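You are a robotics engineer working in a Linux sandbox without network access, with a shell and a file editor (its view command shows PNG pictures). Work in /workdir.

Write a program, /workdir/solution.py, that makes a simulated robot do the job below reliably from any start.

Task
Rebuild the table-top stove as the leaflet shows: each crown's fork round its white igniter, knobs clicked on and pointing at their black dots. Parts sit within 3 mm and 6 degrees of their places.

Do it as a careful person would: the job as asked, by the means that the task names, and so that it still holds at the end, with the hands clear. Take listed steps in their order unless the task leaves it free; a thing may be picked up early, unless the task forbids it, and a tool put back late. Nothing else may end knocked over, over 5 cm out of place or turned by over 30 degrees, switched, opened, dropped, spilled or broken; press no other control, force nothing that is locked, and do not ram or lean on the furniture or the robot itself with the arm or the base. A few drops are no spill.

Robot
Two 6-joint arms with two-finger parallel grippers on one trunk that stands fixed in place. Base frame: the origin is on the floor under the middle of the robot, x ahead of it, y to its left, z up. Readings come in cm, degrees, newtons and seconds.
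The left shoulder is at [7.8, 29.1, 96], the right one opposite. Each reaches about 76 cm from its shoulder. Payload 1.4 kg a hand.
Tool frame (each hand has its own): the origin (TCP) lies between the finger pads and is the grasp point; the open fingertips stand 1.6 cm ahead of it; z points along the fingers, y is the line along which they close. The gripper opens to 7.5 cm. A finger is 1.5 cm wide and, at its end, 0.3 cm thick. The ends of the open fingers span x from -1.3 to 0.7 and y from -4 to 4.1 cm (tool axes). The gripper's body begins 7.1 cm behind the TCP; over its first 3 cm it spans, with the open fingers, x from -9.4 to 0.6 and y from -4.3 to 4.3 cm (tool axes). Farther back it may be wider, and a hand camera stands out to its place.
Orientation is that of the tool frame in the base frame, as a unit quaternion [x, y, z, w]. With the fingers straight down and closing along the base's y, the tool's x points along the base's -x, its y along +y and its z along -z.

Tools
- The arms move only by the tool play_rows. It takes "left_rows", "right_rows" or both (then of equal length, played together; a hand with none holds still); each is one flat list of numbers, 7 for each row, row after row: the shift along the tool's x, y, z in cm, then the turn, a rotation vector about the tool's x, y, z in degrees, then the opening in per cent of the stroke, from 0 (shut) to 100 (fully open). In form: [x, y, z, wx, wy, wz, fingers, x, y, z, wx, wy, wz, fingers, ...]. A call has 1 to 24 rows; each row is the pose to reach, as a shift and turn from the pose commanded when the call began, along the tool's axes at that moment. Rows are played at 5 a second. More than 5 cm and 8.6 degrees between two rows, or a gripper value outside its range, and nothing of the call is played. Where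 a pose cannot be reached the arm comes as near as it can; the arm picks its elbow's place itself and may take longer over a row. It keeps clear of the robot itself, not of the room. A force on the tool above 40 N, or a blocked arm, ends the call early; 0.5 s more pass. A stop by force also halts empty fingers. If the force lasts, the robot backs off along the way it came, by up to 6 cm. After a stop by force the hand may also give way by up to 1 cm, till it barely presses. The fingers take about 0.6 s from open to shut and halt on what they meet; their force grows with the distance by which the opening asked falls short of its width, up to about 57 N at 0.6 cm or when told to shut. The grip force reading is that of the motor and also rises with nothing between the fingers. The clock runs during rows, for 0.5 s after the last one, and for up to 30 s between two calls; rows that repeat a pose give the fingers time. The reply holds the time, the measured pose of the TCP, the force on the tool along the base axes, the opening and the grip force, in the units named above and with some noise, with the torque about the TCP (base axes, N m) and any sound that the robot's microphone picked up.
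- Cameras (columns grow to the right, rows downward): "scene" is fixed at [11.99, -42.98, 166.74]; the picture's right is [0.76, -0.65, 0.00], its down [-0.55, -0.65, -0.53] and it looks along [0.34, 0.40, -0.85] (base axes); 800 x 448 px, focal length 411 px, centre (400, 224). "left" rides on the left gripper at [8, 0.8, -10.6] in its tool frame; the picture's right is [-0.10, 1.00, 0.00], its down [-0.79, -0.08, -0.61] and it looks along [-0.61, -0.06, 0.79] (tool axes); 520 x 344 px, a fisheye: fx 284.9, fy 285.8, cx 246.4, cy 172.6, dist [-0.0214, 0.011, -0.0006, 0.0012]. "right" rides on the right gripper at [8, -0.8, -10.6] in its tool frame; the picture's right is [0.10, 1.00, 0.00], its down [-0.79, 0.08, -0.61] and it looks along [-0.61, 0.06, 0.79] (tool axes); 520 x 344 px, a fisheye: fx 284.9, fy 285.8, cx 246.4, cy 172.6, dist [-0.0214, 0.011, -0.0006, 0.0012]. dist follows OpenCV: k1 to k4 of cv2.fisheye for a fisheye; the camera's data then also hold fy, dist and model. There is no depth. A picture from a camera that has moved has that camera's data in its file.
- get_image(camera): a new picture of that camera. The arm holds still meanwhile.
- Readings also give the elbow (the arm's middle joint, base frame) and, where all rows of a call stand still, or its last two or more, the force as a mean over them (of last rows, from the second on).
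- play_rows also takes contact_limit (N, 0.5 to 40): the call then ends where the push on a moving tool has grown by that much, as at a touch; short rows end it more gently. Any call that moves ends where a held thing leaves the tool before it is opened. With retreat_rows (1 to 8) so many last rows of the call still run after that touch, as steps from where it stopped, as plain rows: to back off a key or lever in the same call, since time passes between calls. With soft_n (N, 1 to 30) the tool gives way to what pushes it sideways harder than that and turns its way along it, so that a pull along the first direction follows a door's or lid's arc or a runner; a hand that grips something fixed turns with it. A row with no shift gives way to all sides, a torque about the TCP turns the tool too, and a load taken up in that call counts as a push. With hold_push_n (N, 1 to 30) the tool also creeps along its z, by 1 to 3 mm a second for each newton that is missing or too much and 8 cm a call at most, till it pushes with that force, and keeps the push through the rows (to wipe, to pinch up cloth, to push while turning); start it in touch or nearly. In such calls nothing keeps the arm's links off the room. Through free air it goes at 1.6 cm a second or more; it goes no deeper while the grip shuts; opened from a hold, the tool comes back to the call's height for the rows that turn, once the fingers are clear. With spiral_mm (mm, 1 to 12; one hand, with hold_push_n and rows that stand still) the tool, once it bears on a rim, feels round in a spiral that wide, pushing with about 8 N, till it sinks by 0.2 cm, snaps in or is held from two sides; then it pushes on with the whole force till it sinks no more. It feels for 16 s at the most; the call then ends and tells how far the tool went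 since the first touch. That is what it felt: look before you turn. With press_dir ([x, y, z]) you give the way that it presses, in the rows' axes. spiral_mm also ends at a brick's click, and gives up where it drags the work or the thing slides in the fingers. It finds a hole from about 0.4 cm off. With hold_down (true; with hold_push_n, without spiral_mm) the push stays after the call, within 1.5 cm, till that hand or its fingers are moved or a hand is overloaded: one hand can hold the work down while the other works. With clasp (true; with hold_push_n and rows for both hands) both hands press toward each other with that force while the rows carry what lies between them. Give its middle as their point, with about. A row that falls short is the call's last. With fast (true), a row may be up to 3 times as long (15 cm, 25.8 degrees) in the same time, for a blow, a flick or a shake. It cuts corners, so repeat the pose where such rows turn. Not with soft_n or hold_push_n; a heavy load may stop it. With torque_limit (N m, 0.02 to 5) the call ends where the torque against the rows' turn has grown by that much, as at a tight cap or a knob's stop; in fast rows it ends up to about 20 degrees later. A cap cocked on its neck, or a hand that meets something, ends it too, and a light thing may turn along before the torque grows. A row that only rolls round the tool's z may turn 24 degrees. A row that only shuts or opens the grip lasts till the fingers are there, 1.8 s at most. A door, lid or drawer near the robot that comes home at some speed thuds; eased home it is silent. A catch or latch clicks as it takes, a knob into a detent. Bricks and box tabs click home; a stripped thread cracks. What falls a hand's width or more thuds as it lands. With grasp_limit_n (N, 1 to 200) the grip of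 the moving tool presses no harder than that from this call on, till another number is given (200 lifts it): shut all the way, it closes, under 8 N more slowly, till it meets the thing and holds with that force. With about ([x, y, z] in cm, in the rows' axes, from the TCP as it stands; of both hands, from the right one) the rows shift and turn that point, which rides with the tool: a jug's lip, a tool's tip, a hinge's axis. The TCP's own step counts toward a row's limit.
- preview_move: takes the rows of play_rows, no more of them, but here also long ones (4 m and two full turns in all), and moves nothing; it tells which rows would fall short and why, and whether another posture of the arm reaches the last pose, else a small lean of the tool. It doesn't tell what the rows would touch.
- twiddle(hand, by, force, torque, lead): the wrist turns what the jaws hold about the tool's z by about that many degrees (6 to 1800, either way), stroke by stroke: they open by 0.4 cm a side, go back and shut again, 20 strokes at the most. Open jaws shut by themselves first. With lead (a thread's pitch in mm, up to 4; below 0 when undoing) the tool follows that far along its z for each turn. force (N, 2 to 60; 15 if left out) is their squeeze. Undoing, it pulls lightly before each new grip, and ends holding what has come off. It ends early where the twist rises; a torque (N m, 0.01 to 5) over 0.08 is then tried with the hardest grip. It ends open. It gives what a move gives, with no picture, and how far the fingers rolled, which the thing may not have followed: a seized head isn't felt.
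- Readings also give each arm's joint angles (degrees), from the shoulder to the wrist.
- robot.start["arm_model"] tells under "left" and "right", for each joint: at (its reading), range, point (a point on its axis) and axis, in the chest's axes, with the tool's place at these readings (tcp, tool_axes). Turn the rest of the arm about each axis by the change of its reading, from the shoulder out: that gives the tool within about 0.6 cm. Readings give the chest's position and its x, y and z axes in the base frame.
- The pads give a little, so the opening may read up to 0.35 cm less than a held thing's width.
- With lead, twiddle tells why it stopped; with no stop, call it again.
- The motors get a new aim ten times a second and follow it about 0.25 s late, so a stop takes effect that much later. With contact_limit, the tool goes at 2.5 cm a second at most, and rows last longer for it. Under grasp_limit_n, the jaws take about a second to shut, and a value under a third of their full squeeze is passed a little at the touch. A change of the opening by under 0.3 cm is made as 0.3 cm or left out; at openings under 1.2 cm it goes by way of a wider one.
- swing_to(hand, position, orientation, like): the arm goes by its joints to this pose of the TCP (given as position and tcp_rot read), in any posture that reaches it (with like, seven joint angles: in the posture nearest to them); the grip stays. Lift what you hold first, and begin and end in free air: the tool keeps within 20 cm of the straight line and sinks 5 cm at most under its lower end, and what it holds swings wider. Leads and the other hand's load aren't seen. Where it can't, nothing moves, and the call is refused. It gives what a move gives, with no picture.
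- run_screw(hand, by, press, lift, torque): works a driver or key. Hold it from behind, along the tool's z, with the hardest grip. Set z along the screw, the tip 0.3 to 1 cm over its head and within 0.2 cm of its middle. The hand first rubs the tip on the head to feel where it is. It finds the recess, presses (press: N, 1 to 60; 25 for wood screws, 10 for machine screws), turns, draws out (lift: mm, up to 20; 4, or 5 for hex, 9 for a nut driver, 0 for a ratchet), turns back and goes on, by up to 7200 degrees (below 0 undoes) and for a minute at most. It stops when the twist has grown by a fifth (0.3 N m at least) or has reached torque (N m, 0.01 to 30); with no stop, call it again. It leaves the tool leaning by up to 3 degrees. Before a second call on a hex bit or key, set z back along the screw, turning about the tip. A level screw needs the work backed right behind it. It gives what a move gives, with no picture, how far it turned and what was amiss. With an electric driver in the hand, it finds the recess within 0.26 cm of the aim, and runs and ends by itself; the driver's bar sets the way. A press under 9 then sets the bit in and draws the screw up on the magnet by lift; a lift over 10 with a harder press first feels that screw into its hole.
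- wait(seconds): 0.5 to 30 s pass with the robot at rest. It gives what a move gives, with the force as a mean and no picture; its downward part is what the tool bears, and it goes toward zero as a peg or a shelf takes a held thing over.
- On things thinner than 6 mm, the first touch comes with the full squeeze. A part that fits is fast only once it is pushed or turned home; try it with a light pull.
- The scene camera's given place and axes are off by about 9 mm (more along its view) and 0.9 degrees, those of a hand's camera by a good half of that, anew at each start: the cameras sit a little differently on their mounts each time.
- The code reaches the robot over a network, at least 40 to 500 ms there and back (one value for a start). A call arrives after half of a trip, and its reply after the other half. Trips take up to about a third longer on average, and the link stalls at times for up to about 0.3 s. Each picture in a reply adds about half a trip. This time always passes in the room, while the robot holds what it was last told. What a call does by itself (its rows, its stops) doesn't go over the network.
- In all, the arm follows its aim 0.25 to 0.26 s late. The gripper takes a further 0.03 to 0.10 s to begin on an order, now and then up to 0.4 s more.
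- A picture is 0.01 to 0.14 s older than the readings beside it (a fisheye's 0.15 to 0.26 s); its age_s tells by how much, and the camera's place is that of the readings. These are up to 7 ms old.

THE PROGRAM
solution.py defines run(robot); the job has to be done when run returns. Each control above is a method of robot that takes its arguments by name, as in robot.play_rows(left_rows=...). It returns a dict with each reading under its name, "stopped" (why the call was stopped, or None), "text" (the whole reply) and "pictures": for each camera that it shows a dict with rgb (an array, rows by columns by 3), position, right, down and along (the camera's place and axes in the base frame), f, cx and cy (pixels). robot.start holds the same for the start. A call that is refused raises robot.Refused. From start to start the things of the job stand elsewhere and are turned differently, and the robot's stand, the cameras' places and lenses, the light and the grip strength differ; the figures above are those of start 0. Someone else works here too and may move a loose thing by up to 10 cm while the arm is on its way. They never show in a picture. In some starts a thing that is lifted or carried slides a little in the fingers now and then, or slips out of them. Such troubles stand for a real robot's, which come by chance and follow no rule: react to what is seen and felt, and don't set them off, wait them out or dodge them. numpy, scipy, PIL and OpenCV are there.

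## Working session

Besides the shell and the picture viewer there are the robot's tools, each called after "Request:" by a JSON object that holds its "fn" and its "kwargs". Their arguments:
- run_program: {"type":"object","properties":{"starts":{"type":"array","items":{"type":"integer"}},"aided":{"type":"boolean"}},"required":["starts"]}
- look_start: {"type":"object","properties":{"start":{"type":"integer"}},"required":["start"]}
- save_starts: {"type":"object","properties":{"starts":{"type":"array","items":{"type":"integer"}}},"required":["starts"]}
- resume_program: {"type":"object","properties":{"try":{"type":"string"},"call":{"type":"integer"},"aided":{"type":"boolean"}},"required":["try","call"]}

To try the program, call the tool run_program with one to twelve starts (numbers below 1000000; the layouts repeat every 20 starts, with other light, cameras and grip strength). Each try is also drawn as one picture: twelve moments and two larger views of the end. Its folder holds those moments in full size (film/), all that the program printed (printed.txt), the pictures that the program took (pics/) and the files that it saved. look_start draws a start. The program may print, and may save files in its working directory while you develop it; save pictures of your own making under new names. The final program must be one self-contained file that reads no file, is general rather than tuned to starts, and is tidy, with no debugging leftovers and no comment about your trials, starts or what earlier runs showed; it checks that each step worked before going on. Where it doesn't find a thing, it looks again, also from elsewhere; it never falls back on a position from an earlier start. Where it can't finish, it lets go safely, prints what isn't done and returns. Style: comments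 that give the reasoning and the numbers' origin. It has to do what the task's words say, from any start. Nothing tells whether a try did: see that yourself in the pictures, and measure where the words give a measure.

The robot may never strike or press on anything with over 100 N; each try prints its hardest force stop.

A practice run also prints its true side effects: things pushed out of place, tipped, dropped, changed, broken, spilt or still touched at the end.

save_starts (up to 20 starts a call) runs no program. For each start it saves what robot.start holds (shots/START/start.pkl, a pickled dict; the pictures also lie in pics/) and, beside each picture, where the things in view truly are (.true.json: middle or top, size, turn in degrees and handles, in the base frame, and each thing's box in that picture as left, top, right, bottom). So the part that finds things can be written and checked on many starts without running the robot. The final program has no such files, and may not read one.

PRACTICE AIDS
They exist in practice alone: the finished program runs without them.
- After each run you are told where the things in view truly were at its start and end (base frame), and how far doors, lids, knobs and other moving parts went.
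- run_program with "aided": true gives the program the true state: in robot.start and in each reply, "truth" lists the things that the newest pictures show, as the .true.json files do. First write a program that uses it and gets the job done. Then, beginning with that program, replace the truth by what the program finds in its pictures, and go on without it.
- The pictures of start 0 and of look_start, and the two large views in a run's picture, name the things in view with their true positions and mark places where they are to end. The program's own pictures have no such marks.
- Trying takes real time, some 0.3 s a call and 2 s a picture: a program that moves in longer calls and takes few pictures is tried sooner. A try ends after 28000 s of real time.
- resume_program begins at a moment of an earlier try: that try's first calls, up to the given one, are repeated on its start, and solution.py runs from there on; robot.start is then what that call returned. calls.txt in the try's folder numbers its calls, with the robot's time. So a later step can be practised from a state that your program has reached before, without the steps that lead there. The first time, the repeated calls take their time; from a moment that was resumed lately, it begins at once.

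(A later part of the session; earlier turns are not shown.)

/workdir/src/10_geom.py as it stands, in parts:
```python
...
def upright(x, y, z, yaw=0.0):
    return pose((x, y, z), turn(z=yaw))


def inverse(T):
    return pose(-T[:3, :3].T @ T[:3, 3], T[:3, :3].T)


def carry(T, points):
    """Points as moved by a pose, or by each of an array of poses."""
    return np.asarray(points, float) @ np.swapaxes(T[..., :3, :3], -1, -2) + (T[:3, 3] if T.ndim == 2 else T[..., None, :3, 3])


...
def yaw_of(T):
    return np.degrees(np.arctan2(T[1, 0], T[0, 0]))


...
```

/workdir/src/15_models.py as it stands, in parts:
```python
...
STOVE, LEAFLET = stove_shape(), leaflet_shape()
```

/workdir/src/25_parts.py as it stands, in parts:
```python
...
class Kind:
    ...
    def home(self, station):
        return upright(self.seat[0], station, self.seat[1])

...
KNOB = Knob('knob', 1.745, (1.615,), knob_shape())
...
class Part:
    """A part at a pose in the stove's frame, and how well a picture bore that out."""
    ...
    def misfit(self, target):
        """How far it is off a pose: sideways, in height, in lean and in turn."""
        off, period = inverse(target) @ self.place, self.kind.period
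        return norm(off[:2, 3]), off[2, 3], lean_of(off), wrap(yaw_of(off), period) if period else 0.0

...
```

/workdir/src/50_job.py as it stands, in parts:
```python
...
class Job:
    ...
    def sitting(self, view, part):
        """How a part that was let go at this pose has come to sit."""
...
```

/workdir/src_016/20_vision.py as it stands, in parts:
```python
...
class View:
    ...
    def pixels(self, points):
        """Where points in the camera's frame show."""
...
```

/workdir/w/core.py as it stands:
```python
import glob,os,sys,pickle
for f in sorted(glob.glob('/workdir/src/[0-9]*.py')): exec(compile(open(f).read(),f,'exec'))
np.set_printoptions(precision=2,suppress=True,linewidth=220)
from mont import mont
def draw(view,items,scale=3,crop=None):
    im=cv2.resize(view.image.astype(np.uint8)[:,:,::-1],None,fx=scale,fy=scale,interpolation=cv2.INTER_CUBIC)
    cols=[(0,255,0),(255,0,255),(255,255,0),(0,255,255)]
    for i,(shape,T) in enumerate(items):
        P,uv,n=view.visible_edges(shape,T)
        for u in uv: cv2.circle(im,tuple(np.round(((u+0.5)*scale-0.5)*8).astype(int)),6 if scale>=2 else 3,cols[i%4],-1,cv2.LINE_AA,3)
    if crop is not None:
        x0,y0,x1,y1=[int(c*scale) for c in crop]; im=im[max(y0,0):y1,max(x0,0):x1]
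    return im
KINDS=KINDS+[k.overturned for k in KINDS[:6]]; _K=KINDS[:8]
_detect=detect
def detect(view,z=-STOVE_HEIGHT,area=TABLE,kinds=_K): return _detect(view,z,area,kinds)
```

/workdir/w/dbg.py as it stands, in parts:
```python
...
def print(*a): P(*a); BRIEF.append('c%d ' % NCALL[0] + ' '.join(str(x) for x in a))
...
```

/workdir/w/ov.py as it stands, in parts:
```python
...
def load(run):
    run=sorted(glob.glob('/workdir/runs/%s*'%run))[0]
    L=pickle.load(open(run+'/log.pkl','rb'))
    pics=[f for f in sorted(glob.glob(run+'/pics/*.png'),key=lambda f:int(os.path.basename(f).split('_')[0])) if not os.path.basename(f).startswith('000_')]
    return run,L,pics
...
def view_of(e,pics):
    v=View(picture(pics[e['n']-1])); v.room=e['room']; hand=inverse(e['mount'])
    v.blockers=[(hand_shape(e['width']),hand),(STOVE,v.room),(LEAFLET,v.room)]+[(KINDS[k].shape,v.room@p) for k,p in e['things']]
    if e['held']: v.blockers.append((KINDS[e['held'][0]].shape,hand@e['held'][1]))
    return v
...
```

Request:
{"fn": "resume_program", "kwargs": {"try": "023_start9", "call": 740, "aided": true}}

```text
start 9: the program ran to its end; ended at 1066 s after 45 calls; force stops 0; side effects: none; picture: runs/025_start9/film.png
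truly, at the start (base frame, cm): table-top stove middle [66.1, -12.0, 77.4], turned -91.0 degrees; large burner crown middle [47.2, -1.1, 74.8], turned -155.0 degrees; large burner disc middle [55.0, -41.5, 74.6], turned -66.0 degrees; pan support middle [71.1, 22.5, 76.1], turned -103.0 degrees; small burner crown middle [49.7, -21.7, 74.8], turned 139.0 degrees; small burner disc middle [56.2, -49.8, 74.6], turned 8.0 degrees; pan support middle [72.4, -44.5, 76.1], turned -21.0 degrees; medium burner crown middle [47.9, -11.2, 74.8], turned 178.0 degrees; medium burner disc middle [42.3, -47.3, 74.6], turned 69.0 degrees; pan support middle [51.8, 20.1, 76.1], turned -51.0 degrees; red stove knob middle [49.1, 7.4, 75.2], turned -51.0 degrees; red stove knob middle [42.2, -29.3, 75.2], turned 75.0 degrees; red stove knob middle [49.1, -33.4, 75.2], turned -47.0 degrees
truly, at the end (base frame, cm): table-top stove middle [66.1, -12.0, 77.4], turned -91.0 degrees; large burner crown middle [68.8, 2.0, 80.2], turned -91.0 degrees; large burner disc middle [69.4, 2.0, 81.0], turned -37.0 degrees; pan support middle [69.2, -12.0, 80.9], turned 178.0 degrees; small burner crown middle [68.6, -12.0, 80.2], turned -92.0 degrees; small burner disc middle [69.2, -12.0, 81.0], turned 68.0 degrees; pan support middle [69.0, -25.9, 80.9], turned -1.0 degrees; medium burner crown middle [68.4, -26.0, 80.2], turned -90.0 degrees; medium burner disc middle [69.0, -26.0, 81.0], turned 114.0 degrees; pan support middle [69.4, 1.9, 80.9], turned -91.0 degrees; red stove knob middle [58.7, 2.1, 80.2], turned -96.0 degrees; red stove knob middle [58.5, -11.9, 80.2], turned -93.0 degrees; red stove knob middle [58.3, -25.9, 80.2], turned -90.0 degrees

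calls 45 pics 15 robot time 1065.6 real 95
```

```bash
cd /workdir && grep -E 'SITS|fix' runs/025_start9/log.txt | cut -c1-120 | tail -22
```

```text
  #3 c6 fix 0.62/248 d0.05
    #4 c9 fix 0.64/141 d0.34
    #5 c12 fix 0.61/143 d0.27
    #6 c15 fix 0.67/166 d0.13
    #7 c18 fix NO 0.82/82 d0.26 marks 0.82/0 d0.26
  #8 c22 fix 0.60/250 d1.11
    #9 c25 fix 0.47/366 d2.15
    #10 c28 fix 0.56/219 d1.09
    #11 c31 fix 0.76/160 d0.54
    #12 c34 fix NO 0.83/76 d0.38 marks 0.83/0 d0.38
    #13 c37 fix 0.72/263 d0.08
  SITS pan support 0.62 [ 0.08  0.01  0.4  -0.39]
  SITS knob 0.72 [ 0.07  0.03  2.34 -0.69]
    #14 c40 fix 0.73/181 d0.20
  SITS pan support 0.68 [ 0.04  0.03  0.24 -1.11]
  SITS knob 0.70 [ 0.1   0.08  1.12 -1.27]
    #15 c44 fix 0.71/182 d0.18
  SITS pan support 0.65 [ 0.16 -0.01  0.1   0.2 ]
  SITS knob 0.84 [0.03 0.05 0.77 0.5 ]
```

```bash
cd /workdir/w && cat > t60.py <<'EOF'
from ov import *
rows=[]
for r,n in (('025_start9',13),('023_start9',159),('023_start9',138)):
    run,L,pics=load(r); e=[e for e in L['log'] if e['n']==n][-1]; home=KNOB.home(14)
    e2=dict(e); e2['things']=[t for t in e['things'] if not (t[0]==7 and t[1][1,3]>7)]; v=view_of(e2,pics)
    p=Job.sitting(None,v,Part(KNOB,home)); eye=inverse(v.room)[:3,3]-home[:3,3]
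    print(r,n,np.round(p.misfit(home),2),p.support,eye,[(t['yaw']) for t in e['truth'] if 'knob' in t['name']], [round(Job.sitting(None,v,Part(KNOB,home@upright(0,0,0,d))).misfit(home)[3],1) for d in (-8,-5,5)])
    u=v.pixels(carry(v.room@home,(0.3,0,1.8))); box=np.round((u[0]-42,u[1]-36,u[0]+42,u[1]+36))
    rows.append(np.hstack([draw(v,it,5,box)[::-1,::-1] for it in ([],[(p.shape,v.room@p.place),(STOVE,v.room)],[(p.shape,v.room@p.place@upright(0,0,0,-5-yaw_of(p.place)))])]))
cv2.imwrite('a.png',np.vstack(rows))
EOF
python t60.py
```

```text
025_start9 13 [ 0.07  0.03  2.34 -0.69] 0.7191887257599027 [-12.12   9.52  12.4 ] [-96.0, -93.0, -90.0] [np.float64(-2.3), np.float64(-1.5), np.float64(0.2)]
023_start9 159 [ 0.06  0.01  0.98 -3.24] 0.7972144709395206 [-10.26   9.04  13.96] [-96.0, -93.0, -90.0] [np.float64(-5.0), np.float64(-4.4), np.float64(-2.5)]
023_start9 138 [ 0.06  0.02  1.55 -4.25] 0.7571333759954773 [-10.13   8.1    8.63] [-96.0, 75.0, -47.0] [np.float64(-6.2), np.float64(-5.5), np.float64(-3.5)]
```

View /workdir/w/a.png

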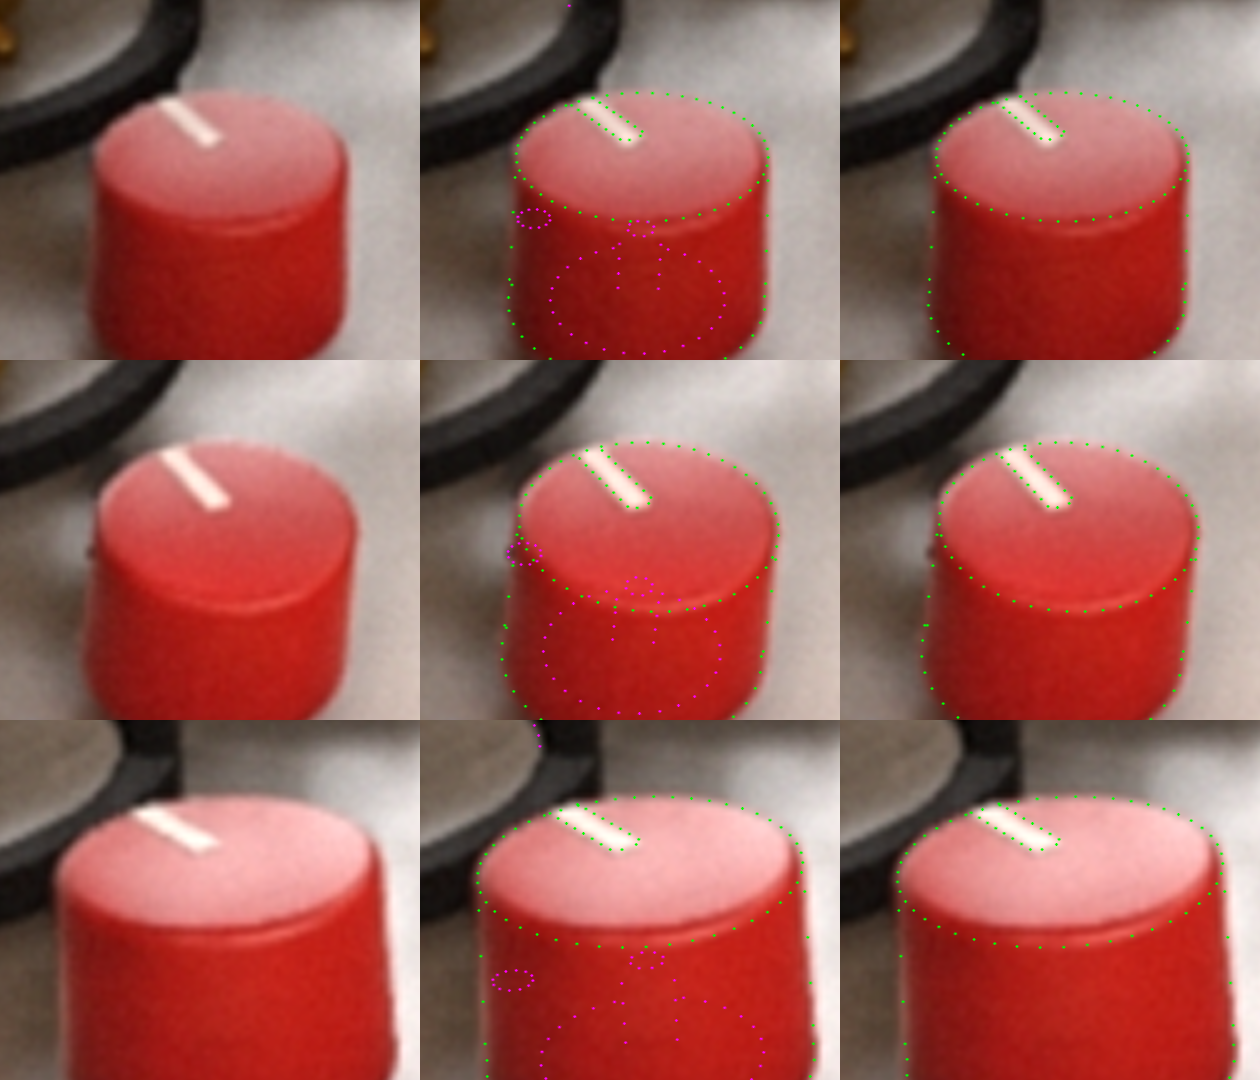

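```bash
cd /workdir && wc -l src/*.py && cat src/00_head.py src/10_geom.py src/12_kin.py src/15_models.py
```

```text
    9 src/00_head.py
  171 src/10_geom.py
   54 src/12_kin.py
  130 src/15_models.py
  184 src/20_vision.py
  273 src/25_parts.py
  294 src/30_arm.py
  153 src/40_plan.py
  430 src/50_job.py
 1698 total
import copy
import itertools

import cv2
import numpy as np
from scipy.interpolate import CubicSpline
from scipy.ndimage import gaussian_filter1d
from scipy.spatial import ConvexHull
from scipy.spatial.transform import Rotation


# ----------------------------------------------------------------------------------------------
# Poses: 4 x 4 matrices, lengths in cm, angles in degrees.
# ----------------------------------------------------------------------------------------------

def pose(position=(0, 0, 0), axes=None):
    T = np.eye(4)
    T[:3, 3] = position
    if axes is not None:
        T[:3, :3] = axes
    return T


def turn(x=0.0, y=0.0, z=0.0):
    """The rotation matrix of a rotation vector."""
    return cv2.Rodrigues(np.radians([x, y, z]))[0]


def upright(x, y, z, yaw=0.0):
    return pose((x, y, z), turn(z=yaw))


def inverse(T):
    return pose(-T[:3, :3].T @ T[:3, 3], T[:3, :3].T)


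def carry(T, points):
    """Points as moved by a pose, or by each of an array of poses."""
    return np.asarray(points, float) @ np.swapaxes(T[..., :3, :3], -1, -2) + (T[:3, 3] if T.ndim == 2 else T[..., None, :3, 3])


def step(v):
    """The pose that a small shift (3) and turn (3) stand for."""
    return pose(v[:3], turn(*v[3:]))


def unstep(T):
    return np.r_[T[:3, 3], Rotation.from_matrix(T[:3, :3]).as_rotvec(degrees=True)]


def shifted(T, by):
    return pose(by) @ T


def yaw_of(T):
    return np.degrees(np.arctan2(T[1, 0], T[0, 0]))


def lean_of(T):
    return np.degrees(np.arccos(np.clip(T[2, 2], -1, 1)))


def wrap(angle, period=360.0):
    return (angle + period / 2) % period - period / 2


def norm(v):
    return np.linalg.norm(v, axis=-1)


def bearing(v):
    return np.degrees(np.arctan2(v[1], v[0]))


def level(angle):
    """The level unit vector with this bearing."""
    return np.array([np.cos(np.radians(angle)), np.sin(np.radians(angle)), 0.0])


def unit(v):
    return v / (norm(v)[..., None] + 1e-12)


# ----------------------------------------------------------------------------------------------
# Shapes: the edges that a camera sees of a thing, and convex solids for what the thing hides.
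# ----------------------------------------------------------------------------------------------

class Shape:
    def __init__(self):
        self.solids, self.walls = [], []
        self.points, self.tangents = np.zeros((2, 0, 3))

    def solid(self, corners):
        corners = np.asarray(corners, float)
        planes = ConvexHull(corners).equations
        planes = planes[np.unique(planes.round(4) + 0.0, axis=0, return_index=True)[1]]
        middle = corners.mean(0)
        self.solids.append((planes, middle, norm(corners - middle).max()))

    def add(self, points, tangents):
        self.points, self.tangents = np.vstack([self.points, points]), np.vstack([self.tangents, tangents])

    def line(self, a, b, count):
        a, b = np.asarray(a, float), np.asarray(b, float)
        self.add(a + (np.arange(count)[:, None] + 0.5) / count * (b - a), np.tile(unit(b - a), (count, 1)))

    def path(self, corners, count):
        for a, b in zip(corners, corners[1:]):
            self.line(a, b, count)

    def circle(self, x, y, z, radius, count):
        a = (np.arange(count) + 0.5) * 2 * np.pi / count
        self.add(np.c_[x + radius * np.cos(a), y + radius * np.sin(a), np.full(count, z)],
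                 np.c_[-np.sin(a), np.cos(a), 0 * a])

    def box(self, low, high, counts=(0, 0, 0), yaw=0.0):
        """A box, with so many samples on its edges along x, y and z."""
        picks = np.array(list(itertools.product((0, 1), repeat=3)))
        corners = np.where(picks, high, low) @ turn(z=yaw).T
        self.solid(corners)
        for i, j in itertools.combinations(range(8), 2):
            differs = np.flatnonzero(picks[i] != picks[j])
            if len(differs) == 1 and counts[differs[0]]:
                self.line(corners[i], corners[j], counts[differs[0]])

    def lathe(self, x, y, profile, counts, wall=True):
        """A convex solid of revolution from its (radius, height) corners, with samples on each."""
        self.solid([(x, y, z) + r * level(a) for r, z in profile for a in np.arange(16) * 22.5])
        for (r, z), count in zip(profile, counts):
            if count:
                self.circle(x, y, z, r, count)
        if wall:
            self.walls.append((x, y, *profile[0], *profile[1]))

    def edges(self, eye):
        """Points and tangents of all creases, and of the round walls' outlines as seen from eye."""
        points, tangents = [self.points], [self.tangents]
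        share = np.array([[0.15], [0.38], [0.62], [0.85]])
        for x, y, r0, z0, r1, z1 in self.walls:
            away = eye[:2] - (x, y)
            radius = r0 + (r1 - r0) * (eye[2] - z0) / (z1 - z0)
            half = np.degrees(np.arccos(np.clip(radius / (norm(away) + 1e-9), -1, 1)))
            for side in (-1, 1):
                out = level(bearing(away) + side * half)
                a, b = (x, y, z0) + r0 * out, (x, y, z1) + r1 * out
                points.append(a + share * (b - a))
                tangents.append(np.tile(unit(b - a), (4, 1)))
        return np.vstack(points), np.vstack(tangents)

    def hides(self, eye, points, grow):
        """Which points have one of the solids, grown by so much, between them and the eye."""
        hidden = np.zeros(len(points), bool)
        rays = eye - points
        ways = unit(rays)
        for planes, middle, radius in self.solids:
            near = np.flatnonzero((eye - middle) @ (eye - middle) - (ways @ (eye - middle)) ** 2
                                  < (radius + 2 * abs(grow)) ** 2)
            if len(near):
                outside = points[near] @ planes[:, :3].T + planes[:, 3] - grow
                rate = rays[near] @ planes[:, :3].T
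                crossing = -outside / np.where(np.abs(rate) < 1e-9, 1e-9, rate)
                enters = np.where(rate < -1e-9, crossing, 0).max(1)
                leaves = np.where(rate < -1e-9, 1, crossing).min(1)
                hidden[near] |= np.maximum(enters, 0) < np.minimum(leaves, 1)
        return hidden


class Posed:
    """A shape that lies at another pose in its frame."""

    def __init__(self, shape, T):
        self.shape, self.T, self.back = shape, T, inverse(T)
        self.points = carry(T, shape.points)

    def edges(self, eye):
        points, tangents = self.shape.edges(carry(self.back, eye))
        return carry(self.T, points), tangents @ self.T[:3, :3].T

    def hides(self, eye, points, grow):
        return self.shape.hides(carry(self.back, eye), carry(self.back, points), grow)


# ----------------------------------------------------------------------------------------------
# The arm's geometry, from robot.start["arm_model"]: a turret, three parallel pitch joints, a
# sideways wrist joint and a roll. side is 1 for the left arm and -1 for its mirror image.
# ----------------------------------------------------------------------------------------------

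DOWN = np.diag([-1.0, 1.0, -1.0])
UPPER_ARM, FOREARM, WRIST = 26.4, np.array([-6.0, 0.0, 24.5]), 7.4
WRIST_TO_TCP = np.array([4.4, 0.0, 16.63])
STRAIGHT = np.degrees(np.arctan2(-FOREARM[0], FOREARM[2]))  # the elbow's reading when it is straight
LOWEST, HIGHEST = np.array([[-148, -88, STRAIGHT, -88, 2, -118], [173, 118, 175, 88, 178, 118]])


def turret(side):
    return np.array([6.0, 30.0 * side, 96.0])


def leaning(heading, tilt):
    """Tool axes with the fingers tilted from straight down towards this heading, the camera behind."""
    return turn(z=heading) @ turn(y=-tilt) @ DOWN


def forward(side, q):
    T = upright(*turret(side), -side * q[0])
    for link, joint in (((2, 0, 0), turn(y=q[1])), ((0, 0, UPPER_ARM), turn(y=q[2])), (FOREARM, turn(y=q[3] - 180)),
                        ((0, 0, -WRIST), turn(x=side * (q[4] - 90)) @ turn(z=side * q[5]) @ DOWN)):
        T = T @ pose(link, joint)
    return T @ pose(WRIST_TO_TCP)


def joints_for(side, T):
    """The elbow-up joint angles for poses T (..., 4, 4), and how many cm of reach are left over."""
    wrist = T[..., :3, 3] - T[..., :3, :3] @ WRIST_TO_TCP - turret(side)
    azimuth = np.arctan2(wrist[..., 1], wrist[..., 0])
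    c, s = np.cos(azimuth)[..., None], np.sin(azimuth)[..., None]
    R = T[..., :3, :3] @ DOWN
    x, y, z = c * R[..., 0, :] + s * R[..., 1, :], c * R[..., 1, :] - s * R[..., 0, :], R[..., 2, :]
    pitch, sideways = np.arctan2(x[..., 2], z[..., 2]), np.arcsin(np.clip(-y[..., 2], -1, 1))
    out = norm(wrist[..., :2]) - 2 + WRIST * np.sin(pitch)
    up = wrist[..., 2] + WRIST * np.cos(pitch)
    span, forearm = np.hypot(out, up), norm(FOREARM)
    bend = np.arccos(np.clip((span ** 2 - UPPER_ARM ** 2 - forearm ** 2) / (2 * UPPER_ARM * forearm), -1, 1))
    shoulder = np.arctan2(out, up) - np.arctan2(forearm * np.sin(bend), UPPER_ARM + forearm * np.cos(bend))
    elbow = bend + np.radians(STRAIGHT)
    q = np.stack([-side * azimuth, shoulder, elbow, pitch + np.pi - shoulder - elbow, np.pi / 2 + side * sideways,
                  side * np.arctan2(y[..., 0], y[..., 1])], axis=-1)
    return np.degrees(q), UPPER_ARM + forearm - span


def jacobian(side, q):
    """Shift (cm) and turn (degrees) of the tool along its own axes for a degree of each joint."""
    back = inverse(forward(side, q))
    return np.stack([unstep(back @ forward(side, q + d)) for d in np.eye(6) * 0.01], axis=1) / 0.01


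# ----------------------------------------------------------------------------------------------
# The stove, its parts and the hand. The sizes are measured from close-up pictures.
# The stove's frame lies in the middle of its top, x away from the knobs, y towards the large
# burner. A part's frame lies in the middle of its foot and has the stove's axes when it is home.
# ----------------------------------------------------------------------------------------------

STOVE_HEIGHT = 4.75                   # of its top over the table
STATIONS = (14.0, -14.0, 0.0)         # y of the large, the medium and the small burner
BURNER_X, SPINDLE_X = 3.0, -7.6
PLATE_TOP, CROWN_HEIGHT, SPIGOT = 0.57, 1.6, 0.53
CROWN_RADII = (2.79, 2.34, 1.89)


def stove_shape():
    s = Shape()
    s.box((-10.85, -21.3, -3.85), (10.55, 21.3, 0))
    # The rounded rim shines differently from each side, so it gets few samples.
    s.path([(-10.85, -21.33, 0), (10.55, -21.33, 0), (10.55, 21.33, 0), (-10.85, 21.33, 0), (-10.85, -21.33, 0)], 22)
    s.path([(10.6, -21.43, -3.83), (-10.95, -21.43, -3.83), (-10.95, 21.43, -3.83), (10.6, 21.43, -3.83)], 22)
    for y, boss, igniter in zip(STATIONS, (1.535, 1.19, 0.83), (3.55, 3.05, 2.6)):
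        s.lathe(BURNER_X, y, [(5.33, 0), (5.33, 0.37), (5.1, PLATE_TOP)], (64, 64, 64), wall=False)
        s.lathe(BURNER_X, y, [(boss, PLATE_TOP), (boss, 1.2), (boss - 0.12, 1.35)], (24, 24, 24))
        s.circle(BURNER_X, y, 1.35, 0.23, 8)
        s.lathe(BURNER_X - igniter, y, [(0.2, PLATE_TOP), (0.2, 1.8)], ())
        s.circle(-5.0, y, 0, 0.245, 12)
        s.lathe(SPINDLE_X, y, [(1.19, 0), (1.19, 0.18)], (0, 28), wall=False)
        s.lathe(SPINDLE_X, y, [(0.275, 0.18), (0.275, 1.26), (0.175, 1.36)], (0, 0, 8))
        for tip, foot, aside, half in ((-7.13, -7.89, 2.68, 0.3), (-9.0, -9.59, 1.9, 0.23), (-9.78, -10.29, 0, 0.17)):
            flame = [(tip, y + aside, 0), (foot, y + aside + half, 0), (foot, y + aside - half, 0)]
            s.path(flame + flame[:1], 3)
    return s


def crown_shape(radius, hole):
    s = Shape()
    s.lathe(0, 0, [(radius, 0), (radius, CROWN_HEIGHT - 0.01)], (48, 48))
    for z in (0, CROWN_HEIGHT - 0.01):
        s.circle(0, 0, z, hole, 32)
    for y in (-0.735, 0.365):
        s.box((-radius - 1.19, y, 0), (-radius + 0.1, y + 0.37, 0.42), (5, 2, 2))
    return s


def disc_shape(radius, spigot):
    s = Shape()
    s.lathe(0, 0, [(spigot, 0.1), (spigot, SPIGOT), (spigot - 0.1, 0)], (0, 0, 36))
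    s.lathe(0, 0, [(radius, SPIGOT), (radius, 1.0), (0.7 * radius, 1.1), (0.1, 1.2)], (48, 48))
    return s


def spigot_shape(radius):
    """The edges that the wall of a disc's spigot shows when it faces up."""
    s = Shape()
    s.lathe(0, 0, [(radius, 0.13), (radius, SPIGOT), (radius - 0.1, 0)], (24, 24, 0))
    return s


def support_shape():
    s = Shape()
    for a in range(0, 360, 15):
        s.solid([r * level(b) + (0, 0, z) for b in (a, a + 15) for r in (5.45, 6.1) for z in (0, 0.71)])
    for radius, z in itertools.product((5.4, 6.1), (0, 0.71)):
        s.circle(0, 0, z, radius, 72)
    for yaw in (45, 135, 225, 315):
        s.box((5.49, -0.3, 0.71), (6.07, 0.3, 3.3), (0, 0, 6), yaw)
        s.box((2.46, -0.3, 3.3), (6.07, 0.3, 4.2), (8, 2, 2), yaw)
    return s


def knob_shape():
    s = Shape()
    s.lathe(0, 0, [(1.745, 0), (1.615, 2.34)], (36, 48))
    # The mark stands proud of the rim; seen from the side, 0.2 mm of its height look like a degree of turn.
    s.line((0.17, -0.175, 2.475), (0.17, 0.175, 2.475), 2)
    for y in (-0.175, 0.175):
        s.line((0.17, y, 2.475), (1.45, y, 2.475), 8)
    return s


def finger_outlines(width):
    """The fingers' outer front edges, tips and inner back edges, in the tool's frame."""
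    s = Shape()
    for side in (-1, 1):
        def at(corners):
            return [(x, side * (width / 2 + y), z) for x, y, z in corners]
        s.path(at([(0.65, 0.215, 1.6), (0.5, 0.54, 0.4), (0.465, 0.745, -0.7), (0.5, 1.435, -2.5),
                   (0.42, 2.285, -4.3), (0.755, 2.34, -5.6)]), 8)
        s.path(at([(0.65, 0.04, 1.6), (0.65, 0.16, 1.6)]), 3)
        if width > 2:
            s.path(at([(-0.745, 0, 1.6), (-1.77, 0, 0.5), (-3.0, 0.09, -0.8), (-4.28, 0.175, -2.2)]), 8)
    return s


# Cuts through a finger from its tip back: z, x of its back edge, thickness at its front edge.
FINGER_CUTS = ((1.6, -0.75, 0.25), (-0.7, -3.0, 0.75), (-4.3, -6.8, 2.3), (-7.0, -9.4, 2.4))


def hand_shape(width):
    s = Shape()
    for side, cuts in itertools.product((-1, 1), zip(FINGER_CUTS, FINGER_CUTS[1:])):
        s.solid([(x, side * (width / 2 + y), z) for z, back, thick in cuts
                 for x, y in ((0.6, 0), (0.6, thick), (back, 0), (back, 0.3))])
    s.box((-9.4, -6.2, -12), (0.9, 6.2, -5.9))
    return s


def hand_points(width):
    """Points on the outside of the hand, in the tool's frame, and the radius of a ball round each."""
    z = np.array([1.6, 0.6, -0.7, -1.9, -3.1, -4.3, -5.9])
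    back, thick = (np.interp(-z, -np.array(FINGER_CUTS)[:, 0], np.array(FINGER_CUTS)[:, k]) for k in (1, 2))
    balls = [np.c_[x + 0 * z, side * (width / 2 + y + 0 * z), z, 0 * z] for side in (-1, 1)
             for x, y in ((0.65, thick), (back / 2, thick / 2), (back, 0.25))]
    balls += [[(x, y, -7.4, 1.5) for x in (-0.6, -4, -7.9) for y in (-4.7, -2, 2, 4.7)]]
    balls += [[(3, 0, -12, 1.2), (6, 0, -12, 1.2), (8.9, -0.8, -11.8, 1.65), (8.9, 0.8, -11.8, 1.65)]]  # the camera
    balls += [[(-4.4, 0, -12, 4.5), (-4.4, 0, -16.6, 4.5)]]
    balls = np.vstack(balls)
    return balls[:, :3], balls[:, 3]


def leaflet_shape():
    s = Shape()
    s.solid([(x, y, z) for y in (-21, 21) for x, z in ((15, -STOVE_HEIGHT), (34, -STOVE_HEIGHT), (25, 21))])
    return s


CAMERA = np.array([8.0, 0.0, -10.6])
FINGER_CORNER = np.array([0.65, 0.0, 1.6])  # the lowest point of a finger that tilts forward
STOVE, LEAFLET = stove_shape(), leaflet_shape()
```

```bash
cd /workdir && cat src/50_job.py
```

```text
# ----------------------------------------------------------------------------------------------
# The job.
# ----------------------------------------------------------------------------------------------

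# The leaflet's order: crowns, discs, pan supports, knobs.
STEPS = [*zip(CROWNS, STATIONS), *zip(DISCS, STATIONS), *itertools.product((SUPPORT, KNOB), STATIONS)]

# Poses of the left hand in the base frame (x, y, z, heading, tilt); the right hand's are their mirror images.
OVERVIEWS = [(38, 10, 104, -12, 15), (42, 14, 100, -30, 25), (40, 22, 102, -20, 20), (36, 4, 102, -30, 10)]
REST = (28, 42, 100, 0, 0)  # beside the table, out of the other arm's way

# Spots to look at (x, y in the stove's frame, left half): the table round the stove; its top and the far corners.
SIGHTS, MORE_SIGHTS = [(-19, 6), (-21, 31), (-8, 35), (8, 33)], [(-5, 4), (0, 15), (19, 33)]
STOVE_TOP = (-12, 12, -23, 23)

# Shifts (away from the shoulder, and sideways) for one try after another at a seat. Pressed on a rim, the
# soft arm skids outwards by some 4 mm, so a part that lands a little short slides in, and one that lands beyond never does.
PECKS = [(-0.1, 0), (-0.26, 0), (-0.18, 0.13), (-0.18, -0.13), (0.05, 0), (-0.42, 0), (-0.2, 0.26), (-0.2, -0.26), (0.2, 0)]
ALLOWED = (0.27, 0.27, 5, 5)  # sideways, height, lean, turn: the task's 3 mm and 6 degrees, less the camera's doubt


def mirrored(side, x, y, z, heading, tilt):
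    return pose((x, side * y, z), leaning(side * heading, tilt))


def raised(T, height):
    return shifted(T, (0, 0, height))


class Job:
    def __init__(self, robot):
        self.arms = [Arm(robot, 'left'), Arm(robot, 'right')]
        self.active = None           # the arm that is over the table
        self.loose, self.seated, self.given_up = [], {}, set()
        self.origin = None           # the tool's pose when it took the part that it holds
        self.last_seen = {}          # for each kind, where one of them went missing

    def parts(self, but=None):
        return [part for part in (*self.loose, *self.seated.values()) if part is not but]

    def obstacles(self, but=None):
        return Obstacles(self.parts(but))

    # Getting about

    def way(self, arm, q):
        """Joint readings on an arch to q that rises and draws in just far enough to clear everything."""
        s, obstacles, ways = np.linspace(0, 1, 41)[:, None], self.obstacles(), []
        shares = s * s * (3 - 2 * s)
        direct = np.array([arm.tool(joints) for joints in arm.q + shares * (q - arm.q)])
        heights = direct[:, 2, 3:]
        dip = np.maximum(0, heights[0] + shares * (heights[-1] - heights[0]) - heights)
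        inward = unit((arm.turret() - direct[:, :3, 3]) * (1, 1, 0))
        upward = (0, 0, 1) + 0.2 * inward  # a stretched arm has to draw in a little to rise
        steep, gentle = (1 - (2 * s - 1) ** power for power in (10, 4))
        arches = [((dip + lift * steep) * upward + tuck * gentle * inward, 0.1 * lift + 0.04 * tuck)
                  for lift, tuck in itertools.product((0, 1.5, 3, 4.5, 6, 9, 13, 18), (0, 2, 5, 9, 14, 20))]
        for shifts, cost in [(0, 0.05), *arches]:
            tools = direct.copy()
            tools[:, :3, 3] += shifts
            joints, spare, margin = arm.solve(tools)
            if ways and (spare[1:-1].min() < 0.1 or margin.min() < min(8, margin[0] - 1, margin[-1] - 1)):
                continue
            room = obstacles.round_hand(tools, max(arm.width, arm.opening * STROKE / 100))
            if arm.held:
                room = np.minimum(room, obstacles.round_load(arm.held, tools))
            # The soft joints lag by a cm or so, which matters less where the hand is slow: at both ends.
            ends = [room[i] - 0.2 + 0.4 * norm(tools[:, :2, 3] - tools[i, :2, 3]) for i in (0, -1)]
            lack = np.maximum(0, np.minimum(2.8, np.minimum(*ends)) - room)
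            ways.append((cost + (lack ** 2).sum() + np.maximum(0, -margin).sum(), joints))
        return CubicSpline(s[:, 0], min(ways, key=lambda way: way[0])[1])

    def travel(self, arm, q):
        if self.active not in (None, arm):
            self.park()
        self.active = arm
        if arm.adrift:
            arm.swing(arm.q)
        arm.follow(self.way(arm, q), 0.75 if arm.held else 1.0)

    def park(self):
        arm = self.active
        if arm:
            self.travel(arm, joints_for(arm.side, mirrored(arm.side, *REST))[0])
            self.active = None

    def rise(self, arm, height):
        """Lifts the hand straight up, drawing it in a little if the arm is too stretched for that."""
        tool = arm.tool()
        goals = [shifted(tool, (-back, 0, height)) for back in (0, 0.3, 0.6, 1.2)]
        arm.move(next(filter(arm.reaches, goals), goals[0]), pace=0.5)

    # Looking

    def look(self, arm):
        view = arm.picture()
        arm.fix(view, self.parts())
        return view

    def lose(self, part):
        self.loose = [other for other in self.loose if other is not part]
        self.last_seen[part.kind.proper] = part.place[:2, 3]

    def scan(self, view, fallen=None):
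        """Brings the list of loose parts up to date. A fallen kind is looked for on the stove too."""
        bare = view.without(self.loose)
        found = detect(bare)
        for z in (0, PLATE_TOP) if fallen else ():
            found += [new for new in detect(bare, z, STOVE_TOP, [fallen]) if not any(map(new.overlaps, found))]
        for old in self.loose:
            rivals = [new for new in found if new.overlaps(old)]
            if rivals and type(rivals[0].kind) is type(old.kind) and rivals[0].apart(old) < 1.5:
                old.learn(rivals[0])
                found.remove(rivals[0])
                continue
            # Glare can hide a part from the search, so its outline is tried once more where it lay.
            there = refine(view, old, (0.4, 0.4, 0.2, 0.5, 0.5, 3), 8)
            if rivals or (there.shown > 0.85 and there.distance < 34 and there.support < PART_SEEN):
                self.lose(old)
        self.loose += found

    def survey(self, x, y, aside=0, fallen=None):
        """Looks down on a spot as steeply as an arm can, with the heading turned aside by so much."""
        arm = self.active if self.active and abs(y) < 4 else self.arms[int(y < 0)]
        heading = bearing((x, y) - arm.turret()[:2]) + arm.side * aside
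        for tilt in range(5, 55, 5):
            # What lies 17 cm ahead of the fingers shows in the middle of the picture's free half.
            goal = pose((x, y, -STOVE_HEIGHT), leaning(heading, tilt)) @ pose((0, 0, -17))
            if arm.reaches(goal) and self.obstacles().round_hand(goal, STROKE) > 2.5:
                arm.opening = 100.0
                self.travel(arm, arm.joints(goal))
                view = self.look(arm)
                self.scan(view, fallen)
                return view

    def explore(self):
        """Finds the stove with each arm's camera, from one high place after another, and the parts round it."""
        self.loose = []
        for arm in self.arms[::-1]:
            self.park()
            for place in OVERVIEWS:
                arm.swing(joints_for(arm.side, mirrored(arm.side, *place))[0])
                self.active, view = arm, arm.picture()
                arm.fit_mount(view)
                arm.find_stove(view, self.parts())
                if arm.oriented:
                    break
            else:
                raise Setback(f'the {arm.name} camera does not find the stove')
            arm.fix(view, self.parts())
            self.scan(view)
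            for x, y in SIGHTS:
                self.survey(x, arm.side * y)

    def search(self, kind, aside):
        """Looks round till all parts of this kind are known, beginning where one was last seen."""
        x, y = self.last_seen.get(kind, (-18, 0))
        spots = [(a, side * b) for a, b in SIGHTS + MORE_SIGHTS for side in (1, -1)]
        for spot in [(x, y), *sorted(spots, key=lambda spot: (spot[1] * y < 0, np.hypot(spot[0] - x, spot[1] - y)))]:
            if sum(part.kind.proper is kind for part in self.parts()) < sum(step[0] is kind for step in STEPS):
                self.survey(*spot, aside, kind if kind in self.last_seen else None)

    def close_up(self, view, part):
        """Measures a part in a near picture; its size there also tells the table's height."""
        near = refine(view, part.at(part.level()), (0.25, 0.25, 0.25, 0.7, 0.7, 3), 10)
        if near.support < PART_SEEN:
            self.lose(part)
            raise Setback(f'the {part.kind.name} is not where it was')
        part.place = near.level()

    def inspect(self, arm):
        """Looks at the held part and at the stove in one picture. Gives the part in the stove's frame."""
        kind = arm.held.kind
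        if not arm.grips(kind):
            raise Setback(f'the {kind.name} is no longer in the grip')
        if not arm.fit_load(self.look(arm)):
            raise Setback(f'the {kind.name} cannot be made out in the grip')
        return arm.held.at(arm.tool() @ arm.held.place)

    def sitting(self, view, part):
        """How a part that was let go at this pose has come to sit."""
        def merit(fitted):  # a fit that sinks into the part below hides its worst edges there
            return fitted.support * min(1.0, fitted.shown / (near.shown + 1e-9))

        firm = (0.15, 0.15, 0.15, 2, 2, 3)
        best = near = refine(view, part, firm, 8)
        if near.support < 0.65:
            rough = refine(view, part, (0.7, 0.7, 0.6, 7, 7, 9), 22, 60)
            far = max((refine(view, guess, firm, 6) for guess in (rough, aligned(view, near))), key=merit)
            best = far if merit(far) > near.support + 0.12 else near
        # A mark has so few edges that the firm fit shows only half of a wrong turn.
        return refine(view, best, (0.05, 0.05, 0.02, 0.2, 0.2, 15), 6, 24)

    def approve(self, view, part, home):
        """Gives the part if a picture shows it sitting in its place. If it sits askew, it counts as loose again."""
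        part = self.sitting(view, part.at(home))
        if part.support < 0.35:
            self.lose(part)
            raise Setback(f'the {part.kind.name} is not seen in its seat')
        if (np.abs(part.misfit(home)) > ALLOWED).any():
            self.loose.append(part)
            raise Setback(f'the {part.kind.name} sits askew')
        return part

    def review(self):
        """Looks once more at the topmost parts of each station, as later work may have shifted them."""
        for station in sorted(STATIONS, key=lambda y: -y * self.active.side if self.active else y):
            steps = [step for step in STEPS if step in self.seated and step[1] == station]
            view = self.survey(0, station) if steps else None
            for step in [step for step in steps if step[0] is not KNOB][-1:] + [step for step in steps if step[0] is KNOB]:
                if view:
                    part = self.seated.pop(step)
                    self.seated[step] = self.approve(view, part, step[0].home(station))

    # Handling

    def take(self, plan):
        arm, part, kind, planned = plan.arm, plan.part, plan.part.kind, plan.part.level()
        arm.opening = min(100.0, 100 * (kind.width + 2 * kind.approach) / STROKE)
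        self.travel(arm, arm.joints(raised(planned @ plan.taking, HOVER)))
        view, part.distance = self.look(arm), np.inf
        self.scan(view)
        if part not in self.loose or part.kind is not kind or abs(part.misfit(planned)[3]) > 12:
            raise Setback(f'the {kind.name} does not lie as it was seen before')
        self.close_up(view, part)
        arm.move(raised(part.place @ plan.taking, 0.3), 0.35)
        for tries_left in (3, 2, 1, 0):
            self.close_up(self.look(arm), part)
            miss = (part.place @ plan.taking - arm.tool())[:3, 3]
            if norm(miss) < (0.22 if tries_left else 0.45):
                break
            if not tries_left:
                raise Setback(f'the fingers do not get to the {kind.name}')
            arm.move(part.place @ plan.taking, 0.15, upward=1.0)
        place = inverse(arm.tool()) @ part.place @ plan.taking @ inverse(plan.holding)
        arm.fingers(0)
        if not arm.grips(kind):
            raise Setback(f'the fingers closed to {arm.width} cm, which is not the {kind.name}')
        self.loose.remove(part)
        arm.hold(part, place)
        self.origin = arm.tool()
        if kind is KNOB and any(norm((part.place - kind.home(y))[:3, 3]) < 0.6 for y in STATIONS):
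            self.pull_off(arm)
        self.rise(arm, HOVER)

    def pull_off(self, arm):
        """Pulls a knob off its spindle, harder step by step, so that the arm springs up no more than it must."""
        height = arm.tool()[2, 3]
        for force in range(4, 32, 3):
            arm.press([(0, 0, force)] * 2)
            if arm.tool()[2, 3] - height > 1.5 + 0.05 * force:  # the links bend by 0.5 mm for each N
                return
        arm.press([(0, 0, f) for f in range(28, -1, -4)])
        raise Setback('the knob does not come off')

    def let_go(self, arm):
        """Hands the part's weight over, so that the arm doesn't spring up, then opens and rises."""
        kind = arm.held.kind
        arm.press([(0, 0, -kind.weight)])
        arm.held = None
        arm.fingers(kind.width + 1.4 * kind.approach)
        self.rise(arm, HOVER)

    def lower(self, arm, spot):
        """Lowers the part from a little over a spot till it stands there, and leaves it."""
        arm.move(raised(spot, 0.6) @ inverse(arm.held.place), 0.4)
        arm.move(raised(spot, -0.4) @ inverse(arm.held.place), pace=0.15, free=False)
        arm.press([(0, 0, -2 - arm.held.kind.weight)] * 2)
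        part = arm.held.at(upright(*(arm.tool() @ arm.held.place)[:2, 3], spot[2, 3], yaw_of(spot)))
        self.loose.append(part)
        self.let_go(arm)

    def set_down(self, arm, spot):
        kind = arm.held.kind
        self.travel(arm, arm.joints(raised(spot, HOVER) @ inverse(arm.held.place)))
        view = self.look(arm)
        arm.fit_load(view)
        self.scan(view)
        if self.obstacles().round_part(kind, spot) < 0:
            raise Setback(f'something now lies where the {kind.name} was to be set down')
        self.lower(arm, spot)

    def tip_over(self, arm, part, tilt):
        """Stands an overturned part on its edge, leaning past the upright, and lets it drop onto its foot."""
        (cost,), (tool,) = tippings(part, arm, self.obstacles(), [tilt])
        if not np.isfinite(cost):
            raise Setback(f'there is no room to tip the {part.kind.name}')
        self.travel(arm, arm.joints(raised(tool, HOVER)))
        self.scan(self.look(arm))
        arm.move(tool, 0.3, upward=1.0, pace=0.25)
        self.lose(arm.held.at(arm.tool() @ arm.held.place))
        arm.held = None
        arm.fingers(STROKE)
        self.rise(arm, HOVER)

    def line_up(self, arm, target):
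        """Holds the part at a pose over its seat, to within about half the play that the seat leaves."""
        for _ in range(3):
            arm.move(target @ inverse(arm.held.place), 0.08, pace=0.25)
            if (np.abs(self.inspect(arm).misfit(target)) < (0.12, 0.35, 1.5, 1.5)).all():
                return

    def push_in(self, arm, target):
        """Lowers the part into its seat and rubs it in lightly. Gives the part as it sits then."""
        arm.move(raised(target, -0.1) @ inverse(arm.held.place), pace=0.1, free=False)
        rub = [1.5 * level(a) + (0, 0, -5) for a in range(0, 360, 45)]
        arm.press([(0, 0, -2), (0, 0, -4), *rub, (0, 0, -5), (0, 0, -3), (0, 0, -1)])
        return self.inspect(arm)

    def click(self, arm, home):
        """Presses a knob harder step by step till it clicks. Tells whether it is fast."""
        force = 1
        for more in (9, 13, 17, 21, 26, 32):  # a push fit takes up to 25 N
            if not arm.clicked:
                arm.press([(0, 0, -f) for f in (*np.linspace(force, more, 4)[1:], more)])
                force = more
        arm.press([(0, 0, -f) for f in np.linspace(force, 1, 8)[1:]])
        if not arm.clicked:
            arm.press([(0, 0, f) for f in (1, 2, 3, 4, 4)])  # it takes 5 N or more to pull one off
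        return arm.clicked or self.inspect(arm).misfit(home)[1] < 0.25

    def seat(self, arm, home):
        kind = arm.held.kind
        self.travel(arm, arm.joints(raised(home, HOVER - 0.5) @ inverse(arm.held.place)))
        self.inspect(arm)
        outwards = turn(z=bearing(home[:3, 3] - arm.turret()))
        for peck in PECKS:
            target = shifted(home, outwards[:, :2] @ peck)
            for entry in kind.entries:
                self.line_up(arm, raised(target, entry + 0.35))
            aside, above, lean, turned = self.push_in(arm, target).misfit(home)
            if kind is not KNOB and above < 0.22:
                break
            # A knob clicks on at any turn and is fast from then on, so its turn has to be right by now.
            if kind is KNOB and above < kind.entries[0] - 0.3 and (arm.clicked or abs(turned) < 2.5) and self.click(arm, home):
                break
            self.rise(arm, 1.0)
        else:
            raise Setback(f'the {kind.name} does not go into its seat')
        part = arm.held
        self.let_go(arm)
        return self.approve(self.look(arm), part, home)

    def clear_hand(self, setback):
        """After a setback: puts back what the hand still holds, and gets it clear."""
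        print(f'Setback: {setback}.')
        arm = self.active
        if arm:
            arm.mishaps.append(arm.tool())
        for patient in (True, True, False) if arm else ():  # what is held fast has to be let go where it is
            try:
                if patient and arm.held and arm.grips(arm.held.kind):
                    if norm((arm.tool() - self.origin)[:3, 3]) > 1:
                        self.rise(arm, 2)
                        self.travel(arm, arm.joints(raised(self.origin, HOVER)))
                    self.lower(arm, self.origin @ arm.held.place)
                else:
                    if arm.held:
                        self.lose(arm.held.at(arm.tool() @ arm.held.place))
                    arm.held = None
                    arm.fingers(max(arm.width + 1.0, 2.0))
                    self.rise(arm, 2)
                return
            except Setback as further:
                print(f'Setback: {further}.')

    def bring(self, kind, station):
        """Brings a part of this kind home, by way of other places and over setbacks."""
        asides = [0, 35, -35, 0]
        for _ in range(16):
            try:
                if not all(arm.oriented for arm in self.arms):
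                    self.explore()
                self.search(kind, asides[0])
                plans = [plan_for(part, kind.home(station), self.arms, self.obstacles(part))
                         for part in self.loose if part.kind.proper is kind]
                plan = min(filter(None, plans), key=lambda plan: plan.cost, default=None)
                if not plan:
                    asides.pop(0)
                    if not asides:
                        return
                    # What seems to be in the way may have been misjudged from afar.
                    for part in [part for part in self.loose if part.kind.proper is kind]:
                        self.survey(*part.place[:2, 3], asides[0])
                    continue
                self.take(plan)
                if not plan.final:
                    self.set_down(plan.arm, plan.target)
                elif plan.part.kind is not kind:
                    self.tip_over(plan.arm, plan.part, plan.tilt)
                else:
                    self.seated[kind, station] = self.seat(plan.arm, plan.target)
                    return
            except Setback as setback:
                self.clear_hand(setback)

    def complete(self, steps):
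        """Does those of these steps that are still open. Tells whether a second look bears them all out."""
        for index, (kind, station) in enumerate(steps):
            # A burner is built from the bottom up, so nothing goes over a part that is missing.
            ready = kind is KNOB or all(step in self.seated for step in steps[:index] if step[1] == station)
            if ready and (kind, station) not in self.seated and (kind, station) not in self.given_up:
                self.bring(kind, station)
                if (kind, station) not in self.seated:
                    self.given_up.add((kind, station))
        try:
            self.review()
        except Setback as setback:
            self.clear_hand(setback)
            return False
        return True

    def rebuild(self):
        for count in (3, 6, 9, 12):
            any(self.complete(STEPS[:count]) for _ in range(4))
        for _ in range(3):
            try:
                self.park()
            except Setback as setback:
                self.clear_hand(setback)


def run(robot):
    job = Job(robot)
    job.rebuild()
    for kind, station in STEPS:
        if (kind, station) not in job.seated:
            print(f'Not done: the {kind.name} of the {SIZES[STATIONS.index(station)]} burner.')
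```

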